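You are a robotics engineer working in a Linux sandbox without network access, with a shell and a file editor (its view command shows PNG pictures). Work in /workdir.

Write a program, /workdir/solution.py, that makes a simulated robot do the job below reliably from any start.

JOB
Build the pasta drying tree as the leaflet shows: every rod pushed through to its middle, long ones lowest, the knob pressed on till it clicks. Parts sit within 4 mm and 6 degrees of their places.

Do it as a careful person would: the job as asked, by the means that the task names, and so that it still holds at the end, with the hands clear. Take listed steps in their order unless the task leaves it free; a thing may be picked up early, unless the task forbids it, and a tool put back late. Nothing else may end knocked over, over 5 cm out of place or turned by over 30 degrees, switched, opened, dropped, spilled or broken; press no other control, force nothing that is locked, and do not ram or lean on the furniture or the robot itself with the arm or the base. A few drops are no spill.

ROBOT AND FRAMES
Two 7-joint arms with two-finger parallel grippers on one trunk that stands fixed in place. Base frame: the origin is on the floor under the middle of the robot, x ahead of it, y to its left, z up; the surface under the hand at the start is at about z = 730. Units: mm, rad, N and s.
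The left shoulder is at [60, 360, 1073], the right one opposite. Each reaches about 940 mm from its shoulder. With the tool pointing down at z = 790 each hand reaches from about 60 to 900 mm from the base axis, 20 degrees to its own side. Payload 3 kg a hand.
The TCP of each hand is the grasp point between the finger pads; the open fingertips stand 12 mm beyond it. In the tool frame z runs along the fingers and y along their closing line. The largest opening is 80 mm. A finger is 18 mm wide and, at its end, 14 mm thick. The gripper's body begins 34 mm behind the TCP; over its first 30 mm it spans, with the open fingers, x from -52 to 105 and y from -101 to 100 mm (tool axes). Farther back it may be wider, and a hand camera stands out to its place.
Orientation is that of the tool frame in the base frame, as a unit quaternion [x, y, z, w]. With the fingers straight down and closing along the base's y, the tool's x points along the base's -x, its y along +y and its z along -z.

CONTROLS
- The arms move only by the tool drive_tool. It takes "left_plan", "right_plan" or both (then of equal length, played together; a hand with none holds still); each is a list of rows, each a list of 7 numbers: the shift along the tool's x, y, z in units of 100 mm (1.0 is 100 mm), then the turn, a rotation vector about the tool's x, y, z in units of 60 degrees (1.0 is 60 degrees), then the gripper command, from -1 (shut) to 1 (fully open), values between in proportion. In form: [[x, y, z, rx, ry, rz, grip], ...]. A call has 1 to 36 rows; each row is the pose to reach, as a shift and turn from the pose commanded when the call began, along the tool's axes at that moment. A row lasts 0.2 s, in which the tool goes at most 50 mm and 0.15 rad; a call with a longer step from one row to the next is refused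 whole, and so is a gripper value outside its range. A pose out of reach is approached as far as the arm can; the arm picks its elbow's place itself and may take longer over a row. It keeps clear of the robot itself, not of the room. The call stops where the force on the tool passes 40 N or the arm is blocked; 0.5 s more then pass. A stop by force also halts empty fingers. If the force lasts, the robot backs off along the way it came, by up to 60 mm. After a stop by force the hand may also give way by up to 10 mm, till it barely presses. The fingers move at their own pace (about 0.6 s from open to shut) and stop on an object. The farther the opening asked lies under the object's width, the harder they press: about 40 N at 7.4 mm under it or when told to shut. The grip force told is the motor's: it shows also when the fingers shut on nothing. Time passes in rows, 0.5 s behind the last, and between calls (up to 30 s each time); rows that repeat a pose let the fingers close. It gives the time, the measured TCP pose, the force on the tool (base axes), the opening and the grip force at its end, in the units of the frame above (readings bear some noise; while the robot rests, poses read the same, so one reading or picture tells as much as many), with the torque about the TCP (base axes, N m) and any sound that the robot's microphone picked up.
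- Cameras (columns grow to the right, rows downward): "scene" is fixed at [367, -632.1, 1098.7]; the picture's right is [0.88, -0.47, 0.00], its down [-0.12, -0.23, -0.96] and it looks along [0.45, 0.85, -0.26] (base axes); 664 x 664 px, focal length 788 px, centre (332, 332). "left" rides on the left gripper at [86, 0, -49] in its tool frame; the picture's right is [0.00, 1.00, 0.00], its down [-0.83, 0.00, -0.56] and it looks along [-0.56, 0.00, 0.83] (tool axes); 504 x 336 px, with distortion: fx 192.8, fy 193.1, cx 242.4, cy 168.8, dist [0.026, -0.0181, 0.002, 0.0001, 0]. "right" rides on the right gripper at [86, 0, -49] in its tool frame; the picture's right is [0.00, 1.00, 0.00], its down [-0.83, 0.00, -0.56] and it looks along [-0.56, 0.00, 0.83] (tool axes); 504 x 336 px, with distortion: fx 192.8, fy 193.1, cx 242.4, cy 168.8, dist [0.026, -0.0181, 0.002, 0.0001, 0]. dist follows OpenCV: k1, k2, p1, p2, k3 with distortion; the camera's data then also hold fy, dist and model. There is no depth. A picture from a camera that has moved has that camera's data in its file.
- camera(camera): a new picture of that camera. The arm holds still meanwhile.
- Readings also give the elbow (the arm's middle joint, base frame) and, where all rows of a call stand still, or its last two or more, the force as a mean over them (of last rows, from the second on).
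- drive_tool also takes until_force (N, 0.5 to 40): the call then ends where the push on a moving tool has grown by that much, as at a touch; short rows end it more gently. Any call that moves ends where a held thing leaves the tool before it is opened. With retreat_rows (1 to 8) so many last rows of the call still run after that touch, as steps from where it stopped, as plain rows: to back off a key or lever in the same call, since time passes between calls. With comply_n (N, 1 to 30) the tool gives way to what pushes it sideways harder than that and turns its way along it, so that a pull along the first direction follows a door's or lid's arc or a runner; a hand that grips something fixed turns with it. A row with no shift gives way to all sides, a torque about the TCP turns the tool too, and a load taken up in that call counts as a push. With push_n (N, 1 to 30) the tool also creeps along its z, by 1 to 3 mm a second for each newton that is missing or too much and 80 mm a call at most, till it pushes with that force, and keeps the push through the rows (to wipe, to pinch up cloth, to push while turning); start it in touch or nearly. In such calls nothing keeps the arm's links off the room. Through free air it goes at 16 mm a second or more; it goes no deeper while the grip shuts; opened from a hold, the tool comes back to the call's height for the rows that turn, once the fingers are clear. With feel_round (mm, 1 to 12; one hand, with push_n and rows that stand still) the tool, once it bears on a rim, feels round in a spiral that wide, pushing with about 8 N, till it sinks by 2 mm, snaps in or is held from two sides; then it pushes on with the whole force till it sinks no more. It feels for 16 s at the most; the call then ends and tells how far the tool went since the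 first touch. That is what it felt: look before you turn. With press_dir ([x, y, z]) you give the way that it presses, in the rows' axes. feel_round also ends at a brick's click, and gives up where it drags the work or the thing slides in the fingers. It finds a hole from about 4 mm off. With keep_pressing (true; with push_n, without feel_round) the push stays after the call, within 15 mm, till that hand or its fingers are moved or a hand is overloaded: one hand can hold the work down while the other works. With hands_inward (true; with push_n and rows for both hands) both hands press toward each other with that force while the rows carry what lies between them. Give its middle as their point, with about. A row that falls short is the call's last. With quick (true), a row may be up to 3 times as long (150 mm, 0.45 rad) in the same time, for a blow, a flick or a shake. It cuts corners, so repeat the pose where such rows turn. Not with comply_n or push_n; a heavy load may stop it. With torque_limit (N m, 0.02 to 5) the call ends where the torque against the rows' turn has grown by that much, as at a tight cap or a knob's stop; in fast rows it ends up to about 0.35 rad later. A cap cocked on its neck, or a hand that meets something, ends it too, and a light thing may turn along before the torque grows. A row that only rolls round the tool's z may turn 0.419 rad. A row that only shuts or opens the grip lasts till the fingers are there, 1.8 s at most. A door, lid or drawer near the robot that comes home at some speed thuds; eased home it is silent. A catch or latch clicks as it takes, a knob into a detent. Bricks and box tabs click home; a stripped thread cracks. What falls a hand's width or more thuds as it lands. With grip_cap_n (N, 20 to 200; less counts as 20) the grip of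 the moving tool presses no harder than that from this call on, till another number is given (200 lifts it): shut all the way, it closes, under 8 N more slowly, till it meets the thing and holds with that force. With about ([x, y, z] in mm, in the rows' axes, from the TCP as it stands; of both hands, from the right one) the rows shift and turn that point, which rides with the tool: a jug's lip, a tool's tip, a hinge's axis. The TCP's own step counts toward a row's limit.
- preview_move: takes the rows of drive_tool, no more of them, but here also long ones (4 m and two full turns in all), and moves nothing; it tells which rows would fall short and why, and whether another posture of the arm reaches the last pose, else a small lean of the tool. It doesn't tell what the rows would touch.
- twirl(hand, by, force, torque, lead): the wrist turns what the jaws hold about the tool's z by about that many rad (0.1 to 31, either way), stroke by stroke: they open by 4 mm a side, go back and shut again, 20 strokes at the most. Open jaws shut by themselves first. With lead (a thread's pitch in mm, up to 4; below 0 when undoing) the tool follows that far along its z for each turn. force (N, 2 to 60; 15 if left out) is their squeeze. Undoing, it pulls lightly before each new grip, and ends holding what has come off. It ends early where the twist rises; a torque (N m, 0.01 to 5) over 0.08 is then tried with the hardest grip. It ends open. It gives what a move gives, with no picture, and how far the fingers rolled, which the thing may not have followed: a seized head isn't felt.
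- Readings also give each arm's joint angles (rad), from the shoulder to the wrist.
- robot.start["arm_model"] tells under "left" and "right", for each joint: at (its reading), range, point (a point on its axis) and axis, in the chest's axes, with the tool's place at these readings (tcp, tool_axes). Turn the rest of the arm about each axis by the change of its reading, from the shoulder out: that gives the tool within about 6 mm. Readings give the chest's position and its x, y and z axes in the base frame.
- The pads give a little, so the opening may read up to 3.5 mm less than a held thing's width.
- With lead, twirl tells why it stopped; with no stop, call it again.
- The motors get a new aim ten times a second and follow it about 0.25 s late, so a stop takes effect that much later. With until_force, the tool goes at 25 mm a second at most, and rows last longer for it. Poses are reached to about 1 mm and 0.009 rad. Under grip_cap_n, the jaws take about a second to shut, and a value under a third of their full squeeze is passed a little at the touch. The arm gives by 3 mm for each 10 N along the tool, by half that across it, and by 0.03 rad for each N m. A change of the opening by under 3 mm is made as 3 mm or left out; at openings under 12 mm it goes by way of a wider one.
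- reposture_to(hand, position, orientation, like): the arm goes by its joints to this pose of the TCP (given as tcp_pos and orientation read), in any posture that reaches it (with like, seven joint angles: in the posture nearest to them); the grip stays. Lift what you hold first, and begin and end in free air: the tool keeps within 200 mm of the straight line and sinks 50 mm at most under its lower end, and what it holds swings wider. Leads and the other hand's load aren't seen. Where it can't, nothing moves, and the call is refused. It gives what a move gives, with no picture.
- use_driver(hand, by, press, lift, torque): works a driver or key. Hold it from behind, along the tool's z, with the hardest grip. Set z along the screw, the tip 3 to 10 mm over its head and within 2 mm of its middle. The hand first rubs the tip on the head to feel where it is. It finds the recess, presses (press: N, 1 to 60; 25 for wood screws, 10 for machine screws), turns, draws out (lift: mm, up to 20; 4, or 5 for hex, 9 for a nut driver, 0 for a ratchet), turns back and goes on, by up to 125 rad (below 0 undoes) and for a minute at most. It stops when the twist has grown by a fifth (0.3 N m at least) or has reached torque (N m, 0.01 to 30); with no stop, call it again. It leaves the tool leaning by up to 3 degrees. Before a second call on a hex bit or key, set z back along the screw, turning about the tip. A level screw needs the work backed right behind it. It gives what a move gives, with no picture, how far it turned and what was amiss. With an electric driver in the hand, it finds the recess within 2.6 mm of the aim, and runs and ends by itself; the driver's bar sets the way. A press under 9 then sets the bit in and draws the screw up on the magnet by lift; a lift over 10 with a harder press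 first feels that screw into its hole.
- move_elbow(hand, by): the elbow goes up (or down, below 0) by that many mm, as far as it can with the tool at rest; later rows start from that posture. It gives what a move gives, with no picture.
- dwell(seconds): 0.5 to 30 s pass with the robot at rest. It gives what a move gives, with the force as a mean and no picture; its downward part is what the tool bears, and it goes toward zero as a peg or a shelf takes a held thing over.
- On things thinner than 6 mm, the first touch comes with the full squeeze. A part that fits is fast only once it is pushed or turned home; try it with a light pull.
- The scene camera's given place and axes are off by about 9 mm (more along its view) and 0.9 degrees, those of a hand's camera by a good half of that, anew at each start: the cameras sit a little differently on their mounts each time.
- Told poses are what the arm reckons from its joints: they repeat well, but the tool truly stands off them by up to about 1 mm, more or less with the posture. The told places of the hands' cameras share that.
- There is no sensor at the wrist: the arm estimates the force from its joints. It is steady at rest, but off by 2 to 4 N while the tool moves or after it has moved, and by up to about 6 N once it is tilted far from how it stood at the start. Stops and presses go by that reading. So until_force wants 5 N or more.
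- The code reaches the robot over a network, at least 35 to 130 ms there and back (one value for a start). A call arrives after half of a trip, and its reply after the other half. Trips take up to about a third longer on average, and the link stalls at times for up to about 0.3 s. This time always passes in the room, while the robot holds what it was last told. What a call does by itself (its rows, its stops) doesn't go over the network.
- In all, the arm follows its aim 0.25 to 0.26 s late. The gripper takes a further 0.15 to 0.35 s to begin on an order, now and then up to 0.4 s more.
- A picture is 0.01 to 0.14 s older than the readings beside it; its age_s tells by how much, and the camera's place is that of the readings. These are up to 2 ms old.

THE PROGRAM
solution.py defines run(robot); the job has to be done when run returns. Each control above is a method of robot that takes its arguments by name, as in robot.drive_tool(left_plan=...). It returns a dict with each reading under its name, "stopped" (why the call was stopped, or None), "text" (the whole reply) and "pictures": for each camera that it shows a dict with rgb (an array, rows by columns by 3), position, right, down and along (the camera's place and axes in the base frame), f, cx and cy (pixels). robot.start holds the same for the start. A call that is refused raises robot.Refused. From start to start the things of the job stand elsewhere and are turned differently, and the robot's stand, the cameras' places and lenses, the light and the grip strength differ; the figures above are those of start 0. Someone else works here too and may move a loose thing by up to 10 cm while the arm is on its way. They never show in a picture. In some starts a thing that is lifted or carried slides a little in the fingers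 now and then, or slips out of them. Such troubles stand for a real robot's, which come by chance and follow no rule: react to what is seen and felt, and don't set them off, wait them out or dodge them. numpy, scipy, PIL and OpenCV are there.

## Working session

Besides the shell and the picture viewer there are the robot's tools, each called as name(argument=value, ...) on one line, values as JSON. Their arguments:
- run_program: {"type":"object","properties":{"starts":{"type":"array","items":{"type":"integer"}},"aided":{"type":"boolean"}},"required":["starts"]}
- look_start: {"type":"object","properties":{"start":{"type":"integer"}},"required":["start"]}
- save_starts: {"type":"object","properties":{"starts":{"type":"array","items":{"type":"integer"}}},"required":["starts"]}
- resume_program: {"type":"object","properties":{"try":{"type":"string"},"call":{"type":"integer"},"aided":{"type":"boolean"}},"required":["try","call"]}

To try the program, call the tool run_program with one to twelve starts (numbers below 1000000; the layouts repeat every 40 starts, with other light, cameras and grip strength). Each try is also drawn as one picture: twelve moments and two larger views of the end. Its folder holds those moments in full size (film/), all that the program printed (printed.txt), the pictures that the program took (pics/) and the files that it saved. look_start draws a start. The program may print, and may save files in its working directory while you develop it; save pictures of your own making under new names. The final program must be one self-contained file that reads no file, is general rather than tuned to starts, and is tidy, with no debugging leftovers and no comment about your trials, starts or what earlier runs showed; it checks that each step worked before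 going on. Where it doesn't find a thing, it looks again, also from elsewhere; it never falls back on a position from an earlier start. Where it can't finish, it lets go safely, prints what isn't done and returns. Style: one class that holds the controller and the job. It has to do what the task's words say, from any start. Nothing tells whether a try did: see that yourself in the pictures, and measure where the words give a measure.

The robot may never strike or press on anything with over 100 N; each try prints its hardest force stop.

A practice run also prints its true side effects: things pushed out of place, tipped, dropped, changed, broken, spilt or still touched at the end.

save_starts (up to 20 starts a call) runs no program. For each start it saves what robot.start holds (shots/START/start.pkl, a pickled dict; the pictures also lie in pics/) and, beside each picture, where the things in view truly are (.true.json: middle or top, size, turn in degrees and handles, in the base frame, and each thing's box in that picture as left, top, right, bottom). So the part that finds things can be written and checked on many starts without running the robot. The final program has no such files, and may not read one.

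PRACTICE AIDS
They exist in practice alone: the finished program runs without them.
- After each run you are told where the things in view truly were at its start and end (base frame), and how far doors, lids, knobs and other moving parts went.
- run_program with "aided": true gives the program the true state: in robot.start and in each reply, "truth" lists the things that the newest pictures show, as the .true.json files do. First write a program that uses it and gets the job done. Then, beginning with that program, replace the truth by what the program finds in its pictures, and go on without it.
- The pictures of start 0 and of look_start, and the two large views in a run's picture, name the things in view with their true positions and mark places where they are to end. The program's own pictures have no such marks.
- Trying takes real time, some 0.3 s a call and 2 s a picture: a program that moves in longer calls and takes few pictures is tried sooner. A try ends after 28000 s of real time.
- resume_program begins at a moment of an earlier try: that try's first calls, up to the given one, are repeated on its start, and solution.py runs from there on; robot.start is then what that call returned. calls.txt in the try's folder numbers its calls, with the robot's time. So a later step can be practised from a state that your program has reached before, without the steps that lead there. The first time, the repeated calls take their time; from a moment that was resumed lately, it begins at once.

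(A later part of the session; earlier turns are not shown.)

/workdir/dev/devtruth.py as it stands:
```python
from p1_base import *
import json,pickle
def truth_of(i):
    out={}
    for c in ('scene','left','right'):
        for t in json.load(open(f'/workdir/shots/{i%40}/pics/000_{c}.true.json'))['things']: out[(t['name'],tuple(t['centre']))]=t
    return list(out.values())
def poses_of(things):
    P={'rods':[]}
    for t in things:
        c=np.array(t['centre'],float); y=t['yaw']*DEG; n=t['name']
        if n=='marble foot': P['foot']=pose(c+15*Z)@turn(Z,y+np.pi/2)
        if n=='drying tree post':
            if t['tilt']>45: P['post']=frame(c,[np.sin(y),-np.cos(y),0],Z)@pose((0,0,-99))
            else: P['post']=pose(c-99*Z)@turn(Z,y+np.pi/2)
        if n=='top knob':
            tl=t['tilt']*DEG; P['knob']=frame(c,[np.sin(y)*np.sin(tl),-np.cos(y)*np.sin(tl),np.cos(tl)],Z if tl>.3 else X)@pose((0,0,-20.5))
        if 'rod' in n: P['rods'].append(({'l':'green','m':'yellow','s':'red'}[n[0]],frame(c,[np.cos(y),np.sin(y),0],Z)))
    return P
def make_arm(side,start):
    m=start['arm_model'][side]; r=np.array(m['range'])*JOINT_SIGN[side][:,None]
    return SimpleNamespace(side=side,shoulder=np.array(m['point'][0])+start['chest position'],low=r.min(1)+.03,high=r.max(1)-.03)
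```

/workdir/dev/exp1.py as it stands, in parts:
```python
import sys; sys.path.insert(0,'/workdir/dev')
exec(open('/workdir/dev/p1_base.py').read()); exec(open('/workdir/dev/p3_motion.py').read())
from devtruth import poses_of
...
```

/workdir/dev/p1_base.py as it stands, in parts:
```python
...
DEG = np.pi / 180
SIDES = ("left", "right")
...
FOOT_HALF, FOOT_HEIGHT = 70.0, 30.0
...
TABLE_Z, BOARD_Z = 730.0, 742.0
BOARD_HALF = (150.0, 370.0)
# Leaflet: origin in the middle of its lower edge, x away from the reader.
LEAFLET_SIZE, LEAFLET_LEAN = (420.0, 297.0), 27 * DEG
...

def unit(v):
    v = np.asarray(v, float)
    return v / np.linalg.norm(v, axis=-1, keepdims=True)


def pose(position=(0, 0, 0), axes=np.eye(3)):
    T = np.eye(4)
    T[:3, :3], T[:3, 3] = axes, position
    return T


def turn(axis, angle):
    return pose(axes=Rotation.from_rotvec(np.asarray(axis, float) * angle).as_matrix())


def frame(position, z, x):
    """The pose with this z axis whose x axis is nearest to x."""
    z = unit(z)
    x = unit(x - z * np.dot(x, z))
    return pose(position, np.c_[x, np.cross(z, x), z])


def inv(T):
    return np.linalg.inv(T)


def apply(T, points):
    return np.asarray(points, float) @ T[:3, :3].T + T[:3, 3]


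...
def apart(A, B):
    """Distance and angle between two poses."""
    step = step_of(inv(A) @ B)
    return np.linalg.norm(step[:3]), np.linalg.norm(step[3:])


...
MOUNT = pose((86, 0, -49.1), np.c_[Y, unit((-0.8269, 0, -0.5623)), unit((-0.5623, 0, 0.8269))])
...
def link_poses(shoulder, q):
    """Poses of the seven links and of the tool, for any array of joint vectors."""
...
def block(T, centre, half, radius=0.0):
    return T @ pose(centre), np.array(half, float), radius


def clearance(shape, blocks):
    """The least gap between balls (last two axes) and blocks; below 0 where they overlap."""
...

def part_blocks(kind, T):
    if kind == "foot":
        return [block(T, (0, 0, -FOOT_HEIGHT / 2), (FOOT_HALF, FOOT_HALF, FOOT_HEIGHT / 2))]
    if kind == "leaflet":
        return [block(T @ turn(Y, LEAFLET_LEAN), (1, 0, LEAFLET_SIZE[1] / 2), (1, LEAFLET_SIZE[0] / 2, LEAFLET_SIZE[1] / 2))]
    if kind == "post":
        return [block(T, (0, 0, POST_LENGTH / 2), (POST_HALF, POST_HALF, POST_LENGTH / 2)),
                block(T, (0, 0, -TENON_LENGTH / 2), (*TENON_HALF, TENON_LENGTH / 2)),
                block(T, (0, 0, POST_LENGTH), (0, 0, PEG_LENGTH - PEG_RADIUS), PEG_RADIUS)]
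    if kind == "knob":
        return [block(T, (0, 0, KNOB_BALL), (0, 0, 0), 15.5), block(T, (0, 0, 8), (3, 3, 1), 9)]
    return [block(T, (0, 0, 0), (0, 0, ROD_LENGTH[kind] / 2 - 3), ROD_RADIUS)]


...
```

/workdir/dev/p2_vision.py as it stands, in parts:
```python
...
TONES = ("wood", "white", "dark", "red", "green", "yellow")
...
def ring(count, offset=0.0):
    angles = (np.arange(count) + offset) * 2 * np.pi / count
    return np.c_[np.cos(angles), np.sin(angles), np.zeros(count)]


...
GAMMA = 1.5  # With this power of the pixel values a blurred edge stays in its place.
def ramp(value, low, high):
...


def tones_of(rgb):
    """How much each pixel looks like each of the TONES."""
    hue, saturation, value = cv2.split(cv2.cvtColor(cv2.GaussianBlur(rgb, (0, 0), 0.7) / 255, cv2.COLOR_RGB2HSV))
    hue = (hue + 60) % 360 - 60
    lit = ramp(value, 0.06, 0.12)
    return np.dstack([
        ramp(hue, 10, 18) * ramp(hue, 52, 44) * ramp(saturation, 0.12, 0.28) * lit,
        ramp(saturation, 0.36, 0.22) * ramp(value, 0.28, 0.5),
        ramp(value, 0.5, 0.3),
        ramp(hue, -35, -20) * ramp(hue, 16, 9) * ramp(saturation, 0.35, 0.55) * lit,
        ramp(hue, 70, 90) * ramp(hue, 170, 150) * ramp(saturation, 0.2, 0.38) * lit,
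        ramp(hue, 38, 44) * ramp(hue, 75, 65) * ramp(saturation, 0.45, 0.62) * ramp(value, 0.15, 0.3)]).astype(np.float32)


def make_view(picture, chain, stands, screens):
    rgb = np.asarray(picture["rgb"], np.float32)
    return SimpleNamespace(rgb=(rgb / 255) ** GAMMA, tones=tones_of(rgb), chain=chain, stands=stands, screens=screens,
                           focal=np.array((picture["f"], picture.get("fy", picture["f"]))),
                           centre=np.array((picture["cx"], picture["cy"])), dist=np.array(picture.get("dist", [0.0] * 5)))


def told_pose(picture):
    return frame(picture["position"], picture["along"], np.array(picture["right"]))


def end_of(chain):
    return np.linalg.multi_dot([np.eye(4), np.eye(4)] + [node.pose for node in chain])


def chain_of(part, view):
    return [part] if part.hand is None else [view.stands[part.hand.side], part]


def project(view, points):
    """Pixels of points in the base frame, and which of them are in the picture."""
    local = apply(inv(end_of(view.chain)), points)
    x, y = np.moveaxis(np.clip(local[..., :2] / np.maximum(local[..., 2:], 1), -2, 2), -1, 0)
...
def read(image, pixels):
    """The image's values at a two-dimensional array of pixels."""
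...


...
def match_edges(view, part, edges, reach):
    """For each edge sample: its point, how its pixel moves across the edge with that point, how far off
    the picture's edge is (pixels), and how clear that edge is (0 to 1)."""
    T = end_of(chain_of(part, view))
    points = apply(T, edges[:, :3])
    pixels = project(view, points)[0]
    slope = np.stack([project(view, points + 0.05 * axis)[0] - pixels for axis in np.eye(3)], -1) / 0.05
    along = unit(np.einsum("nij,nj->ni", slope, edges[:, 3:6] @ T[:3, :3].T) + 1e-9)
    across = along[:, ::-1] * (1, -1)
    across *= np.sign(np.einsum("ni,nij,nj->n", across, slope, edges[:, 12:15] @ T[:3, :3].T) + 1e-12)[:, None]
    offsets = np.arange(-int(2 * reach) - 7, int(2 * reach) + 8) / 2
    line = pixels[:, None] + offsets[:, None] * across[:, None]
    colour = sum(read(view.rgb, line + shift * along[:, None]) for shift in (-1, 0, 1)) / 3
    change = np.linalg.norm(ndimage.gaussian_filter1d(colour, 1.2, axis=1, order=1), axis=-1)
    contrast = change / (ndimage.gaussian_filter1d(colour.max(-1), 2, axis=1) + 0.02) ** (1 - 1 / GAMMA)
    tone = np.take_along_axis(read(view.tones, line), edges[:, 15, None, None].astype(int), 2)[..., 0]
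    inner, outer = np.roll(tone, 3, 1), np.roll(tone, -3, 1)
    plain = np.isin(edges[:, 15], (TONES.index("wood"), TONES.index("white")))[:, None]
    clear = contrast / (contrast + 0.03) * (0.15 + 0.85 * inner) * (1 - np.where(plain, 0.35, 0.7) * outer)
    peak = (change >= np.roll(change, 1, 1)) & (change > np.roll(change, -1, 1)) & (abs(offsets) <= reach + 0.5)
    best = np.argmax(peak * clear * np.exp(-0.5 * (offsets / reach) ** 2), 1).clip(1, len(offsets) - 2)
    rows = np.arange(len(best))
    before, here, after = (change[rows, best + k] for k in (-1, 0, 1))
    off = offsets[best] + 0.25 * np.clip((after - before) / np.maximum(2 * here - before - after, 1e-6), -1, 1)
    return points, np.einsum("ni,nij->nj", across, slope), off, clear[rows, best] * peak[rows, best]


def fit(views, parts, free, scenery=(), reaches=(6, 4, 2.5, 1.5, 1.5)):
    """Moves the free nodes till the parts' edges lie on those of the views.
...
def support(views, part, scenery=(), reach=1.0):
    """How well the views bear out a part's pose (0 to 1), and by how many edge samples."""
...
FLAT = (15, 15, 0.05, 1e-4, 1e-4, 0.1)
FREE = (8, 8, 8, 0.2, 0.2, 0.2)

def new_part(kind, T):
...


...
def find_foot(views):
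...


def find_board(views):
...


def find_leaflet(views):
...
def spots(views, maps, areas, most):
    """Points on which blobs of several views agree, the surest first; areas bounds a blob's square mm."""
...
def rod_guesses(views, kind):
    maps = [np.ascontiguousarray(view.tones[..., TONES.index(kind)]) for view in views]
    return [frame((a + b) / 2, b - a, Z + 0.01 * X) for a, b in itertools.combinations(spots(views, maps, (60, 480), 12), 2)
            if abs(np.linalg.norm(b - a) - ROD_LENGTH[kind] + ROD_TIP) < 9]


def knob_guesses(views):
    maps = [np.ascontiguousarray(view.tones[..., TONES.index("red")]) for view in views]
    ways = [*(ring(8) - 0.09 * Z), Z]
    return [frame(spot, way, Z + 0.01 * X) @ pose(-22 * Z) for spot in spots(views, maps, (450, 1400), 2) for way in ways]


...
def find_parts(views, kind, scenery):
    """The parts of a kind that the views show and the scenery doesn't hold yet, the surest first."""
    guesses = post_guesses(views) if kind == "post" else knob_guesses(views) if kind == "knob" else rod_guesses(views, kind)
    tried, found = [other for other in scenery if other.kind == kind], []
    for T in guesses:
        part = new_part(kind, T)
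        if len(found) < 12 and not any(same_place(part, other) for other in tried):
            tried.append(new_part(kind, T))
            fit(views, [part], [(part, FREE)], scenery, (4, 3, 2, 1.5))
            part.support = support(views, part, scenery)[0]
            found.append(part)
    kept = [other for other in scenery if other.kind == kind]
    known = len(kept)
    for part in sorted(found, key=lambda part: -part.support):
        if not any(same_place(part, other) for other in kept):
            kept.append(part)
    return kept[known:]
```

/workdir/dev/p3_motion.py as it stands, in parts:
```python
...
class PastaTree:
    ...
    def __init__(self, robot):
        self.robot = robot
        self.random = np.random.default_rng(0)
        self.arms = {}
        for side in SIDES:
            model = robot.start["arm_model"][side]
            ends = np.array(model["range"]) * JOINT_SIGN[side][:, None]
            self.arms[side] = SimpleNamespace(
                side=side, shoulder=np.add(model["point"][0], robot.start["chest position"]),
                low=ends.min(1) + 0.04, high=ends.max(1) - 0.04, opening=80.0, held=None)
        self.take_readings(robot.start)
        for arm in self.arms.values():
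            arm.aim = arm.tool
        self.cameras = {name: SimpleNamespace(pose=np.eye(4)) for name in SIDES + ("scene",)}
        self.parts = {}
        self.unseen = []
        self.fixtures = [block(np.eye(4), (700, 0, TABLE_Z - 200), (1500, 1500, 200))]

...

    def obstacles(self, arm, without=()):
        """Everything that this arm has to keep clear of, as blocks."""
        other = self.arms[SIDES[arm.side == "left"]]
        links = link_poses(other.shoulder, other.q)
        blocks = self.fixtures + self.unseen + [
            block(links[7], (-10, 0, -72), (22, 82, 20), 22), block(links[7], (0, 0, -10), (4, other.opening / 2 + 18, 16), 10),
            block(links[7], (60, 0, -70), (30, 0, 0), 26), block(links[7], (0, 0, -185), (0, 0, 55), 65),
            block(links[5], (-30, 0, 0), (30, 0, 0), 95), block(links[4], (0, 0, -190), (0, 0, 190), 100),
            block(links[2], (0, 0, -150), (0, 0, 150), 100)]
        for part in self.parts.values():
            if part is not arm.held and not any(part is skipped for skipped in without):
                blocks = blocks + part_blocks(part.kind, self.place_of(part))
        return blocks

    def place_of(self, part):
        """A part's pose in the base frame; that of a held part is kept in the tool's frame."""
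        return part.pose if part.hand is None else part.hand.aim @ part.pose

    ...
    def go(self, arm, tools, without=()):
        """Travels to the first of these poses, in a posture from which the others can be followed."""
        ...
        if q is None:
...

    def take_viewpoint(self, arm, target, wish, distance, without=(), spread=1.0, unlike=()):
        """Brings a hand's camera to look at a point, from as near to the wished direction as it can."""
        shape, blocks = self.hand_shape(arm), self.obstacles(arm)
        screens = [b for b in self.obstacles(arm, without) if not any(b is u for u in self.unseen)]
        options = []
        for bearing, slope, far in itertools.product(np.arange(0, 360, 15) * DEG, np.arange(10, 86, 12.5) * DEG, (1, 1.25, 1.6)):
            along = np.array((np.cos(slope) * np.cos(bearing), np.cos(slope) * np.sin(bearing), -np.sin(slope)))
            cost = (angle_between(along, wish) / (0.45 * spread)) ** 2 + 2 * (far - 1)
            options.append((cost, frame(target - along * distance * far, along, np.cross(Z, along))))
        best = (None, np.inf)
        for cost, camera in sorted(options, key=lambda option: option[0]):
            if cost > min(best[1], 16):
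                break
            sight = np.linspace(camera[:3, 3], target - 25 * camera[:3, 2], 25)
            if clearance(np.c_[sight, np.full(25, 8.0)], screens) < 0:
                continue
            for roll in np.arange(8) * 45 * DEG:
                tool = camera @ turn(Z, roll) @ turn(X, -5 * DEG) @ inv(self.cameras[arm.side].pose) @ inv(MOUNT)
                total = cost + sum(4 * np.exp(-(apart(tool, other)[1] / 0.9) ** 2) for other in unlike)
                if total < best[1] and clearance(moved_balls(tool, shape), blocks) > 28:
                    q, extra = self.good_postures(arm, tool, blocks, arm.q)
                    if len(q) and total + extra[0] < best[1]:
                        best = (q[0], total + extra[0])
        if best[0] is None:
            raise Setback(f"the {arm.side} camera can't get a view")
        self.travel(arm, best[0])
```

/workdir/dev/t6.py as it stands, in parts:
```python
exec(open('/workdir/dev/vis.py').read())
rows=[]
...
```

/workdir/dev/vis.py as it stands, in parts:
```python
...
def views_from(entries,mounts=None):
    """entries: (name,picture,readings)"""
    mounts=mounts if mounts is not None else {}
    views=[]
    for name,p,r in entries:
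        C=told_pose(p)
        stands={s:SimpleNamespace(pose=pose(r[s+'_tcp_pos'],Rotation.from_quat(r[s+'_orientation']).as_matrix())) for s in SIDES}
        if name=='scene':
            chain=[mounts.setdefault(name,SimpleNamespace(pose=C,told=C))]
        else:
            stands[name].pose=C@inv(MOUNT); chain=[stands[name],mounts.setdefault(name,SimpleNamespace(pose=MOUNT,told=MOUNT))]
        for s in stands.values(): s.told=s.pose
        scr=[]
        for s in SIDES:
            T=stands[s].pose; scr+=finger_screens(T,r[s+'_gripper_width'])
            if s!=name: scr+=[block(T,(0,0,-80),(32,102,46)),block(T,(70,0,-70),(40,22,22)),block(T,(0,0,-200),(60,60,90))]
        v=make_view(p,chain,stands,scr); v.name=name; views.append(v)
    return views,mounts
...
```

```bash
cd /workdir; python3 - <<'EOF'
import pickle,numpy as np,cv2
np.set_printoptions(precision=2,suppress=True,linewidth=200)
rows=pickle.load(open('dev/v/cols.pkl','rb'))
def hsv(a): 
    h=cv2.cvtColor(np.float32(a)[None,None],cv2.COLOR_RGB2HSV)[0,0]; h[0]=(h[0]+60)%360-60; return h
sel=sorted(rows,key=lambda r:-hsv(r[2]['foot'])[1])[:8]+sorted(rows,key=lambda r:hsv(r[2]['yellow'])[0])[:8]+sorted(rows,key=lambda r:-hsv(r[2]['wood'])[0])[:4]
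for i,n,d in sel: print(i,n,*[f'{k} {hsv(d[k])}' for k in ('foot','board','wood','yellow')])
EOF
```

```text
29 scene foot [23.76  0.48  0.46] board [268.55   0.01   0.19] wood [32.86  0.49  0.65] yellow [38.33  0.39  0.78]
2 scene foot [34.68  0.3   0.55] board [34.51  0.32  0.16] wood [27.89  0.7   0.36] yellow [36.42  0.29  0.1 ]
21 left foot [32.2   0.25  0.69] board [30.38  0.37  0.13] wood [26.7   0.71  0.48] yellow [38.65  0.87  0.6 ]
11 scene foot [30.6   0.24  0.29] board [22.64  0.17  0.19] wood [18.49  0.68  0.05] yellow [7.72 0.52 0.08]
4 right foot [201.01   0.19   0.95] board [203.4    0.24   0.22] wood [46.68  0.27  0.68] yellow [62.27  0.55  0.76]
24 scene foot [26.21  0.18  0.96] board [16.61  0.18  0.23] wood [28.12  0.65  0.66] yellow [43.41  0.85  0.81]
2 right foot [34.53  0.17  0.93] board [nan nan nan] wood [30.38  0.57  0.82] yellow [45.18  0.75  0.92]
28 right foot [22.27  0.15  0.95] board [18.7   0.24  0.2 ] wood [28.2   0.53  0.78] yellow [44.11  0.73  0.91]
11 scene foot [30.6   0.24  0.29] board [22.64  0.17  0.19] wood [18.49  0.68  0.05] yellow [7.72 0.52 0.08]
20 scene foot [117.12   0.01   0.86] board [3.82 0.65 0.41] wood [32.97  0.37  0.13] yellow [11.84  0.1   0.12]
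22 scene foot [32.52  0.1   0.9 ] board [18.3   0.1   0.17] wood [17.75  0.25  0.06] yellow [25.69  0.23  0.09]
2 scene foot [34.68  0.3   0.55] board [34.51  0.32  0.16] wood [27.89  0.7   0.36] yellow [36.42  0.29  0.1 ]
29 scene foot [23.76  0.48  0.46] board [268.55   0.01   0.19] wood [32.86  0.49  0.65] yellow [38.33  0.39  0.78]
21 left foot [32.2   0.25  0.69] board [30.38  0.37  0.13] wood [26.7   0.71  0.48] yellow [38.65  0.87  0.6 ]
21 scene foot [40.41  0.13  0.76] board [37.14  0.2   0.16] wood [29.21  0.72  0.36] yellow [40.5   0.9   0.48]
35 scene foot [37.98  0.09  0.93] board [25.12  0.14  0.23] wood [29.3   0.66  0.54] yellow [40.64  0.86  0.67]
4 right foot [201.01   0.19   0.95] board [203.4    0.24   0.22] wood [46.68  0.27  0.68] yellow [62.27  0.55  0.76]
14 right foot [64.06  0.02  0.99] board [204.39   0.1    0.27] wood [37.53  0.36  0.88] yellow [51.26  0.58  0.96]
24 left foot [49.24  0.03  0.9 ] board [28.12  0.03  0.2 ] wood [35.9   0.48  0.75] yellow [50.06  0.71  0.83]
36 right foot [38.3   0.02  0.97] board [nan nan nan] wood [35.74  0.42  0.86] yellow [50.23  0.69  0.93]
```

```bash
cd /workdir; python3 - <<'EOF'
s=open('/workdir/dev/p2_vision.py').read()
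old=s[s.index("def tones_of("):s.index("def told_pose(")]
s=s.replace(old,'''def tones_of(rgb):
    """How much each pixel looks like each of the TONES."""
    hue, saturation, value = cv2.split(cv2.cvtColor(cv2.GaussianBlur(np.float32(rgb), (0, 0), 0.7), cv2.COLOR_RGB2HSV))
    hue = (hue + 60) % 360 - 60
    coloured = ramp(saturation * value, 0.035, 0.08)
    return np.dstack([
        ramp(hue, 12, 20) * ramp(hue, 48, 41) * ramp(saturation, 0.12, 0.28) * coloured,
        ramp(saturation, 0.4, 0.24) * ramp(value, 0.28, 0.5),
        ramp(value, 0.5, 0.3),
        ramp(hue, -35, -20) * ramp(hue, 16, 9) * ramp(saturation, 0.35, 0.55) * coloured,
        ramp(hue, 70, 90) * ramp(hue, 170, 150) * ramp(saturation, 0.2, 0.38) * coloured,
        ramp(hue, 38, 43) * ramp(hue, 75, 65) * ramp(saturation, 0.35, 0.55) * ramp(value, 0.15, 0.3)]).astype(np.float32)


def make_view(picture, chain, stands, screens):
    rgb = np.asarray(picture["rgb"], np.float32) / 255
    return SimpleNamespace(rgb=rgb ** GAMMA, tones=tones_of(rgb * chain[-1].gain), chain=chain, stands=stands, screens=screens,
                           focal=np.array((picture["f"], picture.get("fy", picture["f"]))),
                           centre=np.array((picture["cx"], picture["cy"])), dist=np.array(picture.get("dist", [0.0] * 5)))


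def balance_white(views, neutral):
    """Sets the gains of the views' camera so that these points come out grey."""
    colours = []
    for view in views:
        pixels, seen = project(view, neutral)
        colours.append(read(cv2.blur(view.rgb, (3, 3)), pixels[None])[0][seen] ** (1 / GAMMA) + 1e-3)
    colours = np.vstack(colours)
    colours = colours[(colours.max(1) < 0.98) & (colours.min(1) > 0.55 * colours.max(1))]
    if len(colours) > 20:
        gain = views[0].chain[-1].gain = 1 / np.median(colours / colours.mean(1, keepdims=True), 0)
        for view in views:
            view.tones = tones_of(view.rgb ** (1 / GAMMA) * gain)


''')
# scale-aware search
s=s.replace('''    offsets = np.arange(-int(2 * reach)''','''    stride = np.maximum(0.7 * np.linalg.norm(np.einsum("ni,nij->nj", across, slope), axis=1, keepdims=True), 1)
    offsets = np.arange(-int(2 * reach)''')
s=s.replace("offsets[:, None] * across[:, None]","offsets[:, None] * (across * stride)[:, None]")
s=s.replace('return points, np.einsum("ni,nij->nj", across, slope), off','return points, np.einsum("ni,nij->nj", across, slope) / stride, off')
s=s.replace("the picture's edge is (pixels), and how clear that edge is (0 to 1).","the picture's edge is, and how clear that edge is (0 to 1). The unit is a pixel; close by it is more.")
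s=s.replace("(60, 480), 12)","(60, 800), 12)")
s=s.replace('''def knob_guesses(views):''','''def knob_guesses(views, scenery):''').replace("knob_guesses(views) if","knob_guesses(views, scenery) if")
s=s.replace('''    return [frame(spot, way, Z + 0.01 * X) @ pose(-22 * Z) for spot in spots(views, maps, (450, 1400), 2) for way in ways]''',
'''    rods = [shape for rod in scenery if rod.kind == "red" and rod.hand is None for shape in part_blocks(rod.kind, rod.pose)]
    return [frame(spot, way, Z + 0.01 * X) @ pose(-22 * Z) for spot in spots(views, maps, (550, 2400), 12)
            if clearance(np.r_[spot, 0][None], rods) > 8 for way in ways]''')
s=s.replace("len(found) < 12 and","len(found) < 18 and")
open('/workdir/dev/p2_vision.py','w').write(s)

s=open('/workdir/dev/vis.py').read()
s=s.replace("told=C)","told=C,gain=1)").replace("told=MOUNT)","told=MOUNT,gain=1)")
open('/workdir/dev/vis.py','w').write(s)

s=open('/workdir/dev/p3_motion.py').read()
s=s.replace('''        self.cameras = {name: SimpleNamespace(pose=np.eye(4)) for name in SIDES + ("scene",)}
        self.parts = {}
''','''        self.cameras = {name: SimpleNamespace(pose=T, told=T, gain=1.0) for name, T in
                        (("left", MOUNT), ("right", MOUNT), ("scene", told_pose(robot.start["pictures"]["scene"])))}
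        self.parts = []
''')
old=s[s.index("    def obstacles("):s.index("    def place_of(")]
s=s.replace(old,'''    def other(self, arm):
        return self.arms[SIDES[arm.side == "left"]]

    def obstacles(self, arm, without=()):
        """Everything that this arm has to keep clear of, as blocks; without names parts or the other arm."""
        blocks, other = self.fixtures + self.unseen, self.other(arm)
        if not among(other, without):
            blocks = blocks + arm_blocks(other, other.q)
        for part in self.parts:
            if part is not arm.held and not among(part, without):
                blocks = blocks + part_blocks(part.kind, self.place_of(part))
        return blocks

''')
s=s.replace("inv(self.cameras[arm.side].pose) @ inv(MOUNT)","inv(self.cameras[arm.side].pose)")
s=s.replace("if not any(b is u for u in self.unseen)]","if not among(b, self.unseen)]")
open('/workdir/dev/p3_motion.py','w').write(s)

s=open('/workdir/dev/p1_base.py').read()
s=s.replace('''def unit(v):''','''def among(thing, things):
    return any(thing is other for other in things)


def unit(v):''')
s=s.replace('''def part_blocks(kind, T):
''','''def arm_blocks(arm, q):
    """An arm with room to spare, as the other one sees it."""
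    links = link_poses(arm.shoulder, q)
    return [block(links[7], (-10, 0, -72), (22, 82, 20), 22), block(links[7], (0, 0, -10), (4, arm.opening / 2 + 18, 16), 10),
            block(links[7], (60, 0, -70), (30, 0, 0), 26), block(links[7], (0, 0, -185), (0, 0, 55), 65),
            block(links[5], (-30, 0, 0), (30, 0, 0), 95), block(links[4], (0, 0, -190), (0, 0, 190), 100),
            block(links[2], (0, 0, -150), (0, 0, 150), 100)]


def finger_blocks(tool, width):
    return [shape for side in (1, -1) for shape in (
        block(tool, (0, side * (width / 2 + 7), 2), (9, 7, 10), 1.5),
        block(tool @ pose((0, side * (width / 2 + 10), -6)) @ turn(X, side * 25 * DEG), (0, 0, -16), (10.5, 6, 18), 1.5))]


def part_blocks(kind, T):
    if kind == "board":
        return [block(T, (0, 0, -10), (*BOARD_HALF, 10))] + [block(T, centre, half) for centre, half in BOARD_FITTINGS]
''')
s=s.replace("# Leaflet: origin","""# Board: origin in the middle of its top. On it stand a wooden holder and the rack's two rails (centre, half size).
BOARD_FITTINGS = (((29, 200, 10), (30, 28, 10)), ((58, -245, 6), (5, 118, 9)), ((-58, -245, 6), (5, 118, 9)))
# Leaflet: origin""")
open('/workdir/dev/p1_base.py','w').write(s)
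EOF
cat > dev/p4_look.py <<'EOF'

    def park(self, arm):
        place = frame((430, 500 * np.sign(arm.shoulder[1]), 1110), -Z, -X)
        if apart(arm.aim, place)[0] > 10:
            self.go(arm, [place])

    # ------------------------------------------------------------ looking

    def views_of(self, pictures):
        stands = {}
        for side, arm in self.arms.items():
            tool = told_pose(pictures[side]) @ inv(MOUNT) if side in pictures else arm.tool
            stands[side] = SimpleNamespace(pose=tool, told=tool)
        views = []
        for name, picture in pictures.items():
            screens = []
            for side, arm in self.arms.items():
                screens += finger_blocks(stands[side].pose, arm.width)
                if side != name:
                    palm, _, *rest = arm_blocks(arm, arm.q)
                    screens += [palm] + [(T, half, 0.75 * radius) for T, half, radius in rest]
            views.append(make_view(picture, [stands[name]] * (name in SIDES) + [self.cameras[name]], stands, screens))
        return views

    def look(self, *names):
        return self.views_of({name: self.robot.camera(camera=name)["pictures"][name] for name in names})

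    def overview(self, middle, round_):
        """Pictures of the whole board from high up; each round takes them from other places."""
        self.unseen = [block(pose((middle[0], middle[1], TABLE_Z)), (150, 0, 132), (330, 520, 132))]
        views = []
        for arm in self.arms.values():
            side, been = np.sign(arm.shoulder[1]), [arm.aim]
            for place, wish in (((20, 120), (0.2, 0.4)), ((60, 150), (0, 0)), ((20, 170), (0.25, -0.6))):
                target = np.r_[middle[:2] + np.multiply(place, (1, side)) + self.random.uniform(-90, 90, 2) * (round_ > 0), BOARD_Z + 15]
                try:
                    self.take_viewpoint(arm, target, unit((wish[0], wish[1] * side, -1)), 340, unlike=been)
                except Setback:
                    continue
                been.append(arm.aim)
                views += self.look(arm.side)
        self.unseen = []
        return views + self.look("scene")

    def calibrate(self, views, parts, reaches):
        """Finds where the cameras really sit, together with the places of these resting parts."""
        free = [(part, FLAT if part.kind in ("foot", "board") else FREE) for part in parts]
        free += [(camera, (6, 6, 6, 0.012, 0.012, 0.012)) for camera in self.cameras.values()]
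        if reaches[0] < 5:
            free += [(view.chain[0], STAND) for view in views if len(view.chain) > 1]
        fit(views, parts, free, parts, reaches)

    def first_survey(self):
        views = self.views_of(self.robot.start["pictures"])
        rough = find_foot(views) or find_board(views)
        middle = rough.pose[:3, 3] if rough else np.array((750.0, 0, 0))
        self.near_edge = middle[0] - 200
        views += self.overview(middle, 0)
        foot, board = find_foot(views), find_board(views)
        self.calibrate(views, [foot, board], (12, 10, 8, 6, 4, 3, 2))
        neutral = apply(foot.pose, np.r_[ring(20) * 35, ring(20) * 55, ring(40) * 125 - FOOT_HEIGHT * Z])
        for camera in self.cameras.values():
            balance_white([view for view in views if view.chain[-1] is camera], neutral)
        self.calibrate(views, [foot, board], (2, 1.5))
        foot.pose = max((foot.pose, foot.pose @ turn(Z, np.pi / 2)), key=lambda T: support(views, new_part("foot", T))[0])
        self.parts = [board, foot]
        leaflet = find_leaflet(views)
        self.parts += [leaflet] if leaflet else []
        for kind, count in (("post", 1), ("green", 2), ("yellow", 2), ("red", 2), ("knob", 1)):
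            found = find_parts(views, kind, self.parts)
            print(kind, [round(float(p.support), 2) for p in found[:count + 1]], end=' ')
            self.parts += found[:count]
        self.calibrate(views, [part for part in self.parts if part.kind not in ("leaflet", "knob")], (2, 1.5))
EOF
sed -i 's/^FREE = (8, 8, 8, 0.2, 0.2, 0.2)/FREE = (8, 8, 8, 0.2, 0.2, 0.2)\nSTAND = (0.6, 0.6, 0.6, 0.002, 0.002, 0.002)/' dev/p2_vision.py
cat > solution.py <<'EOF'
exec(''.join(open(f'/workdir/dev/{f}.py').read() for f in ('p1_base','p2_vision','p3_motion','p4_look')))
import pickle
class E(PastaTree):
    def views_of(s,pictures):
        s.log.append((pictures,{k:(a.tool,a.q,a.width,a.opening) for k,a in s.arms.items()})); return super().views_of(pictures)
def run(robot):
    s=E(robot); s.log=[]
    try: s.first_survey()
    finally: pickle.dump((robot.start,s.log,[(p.kind,p.pose) for p in s.parts]),open('survey.pkl','wb'))
EOF
```

```text
(no output)
```

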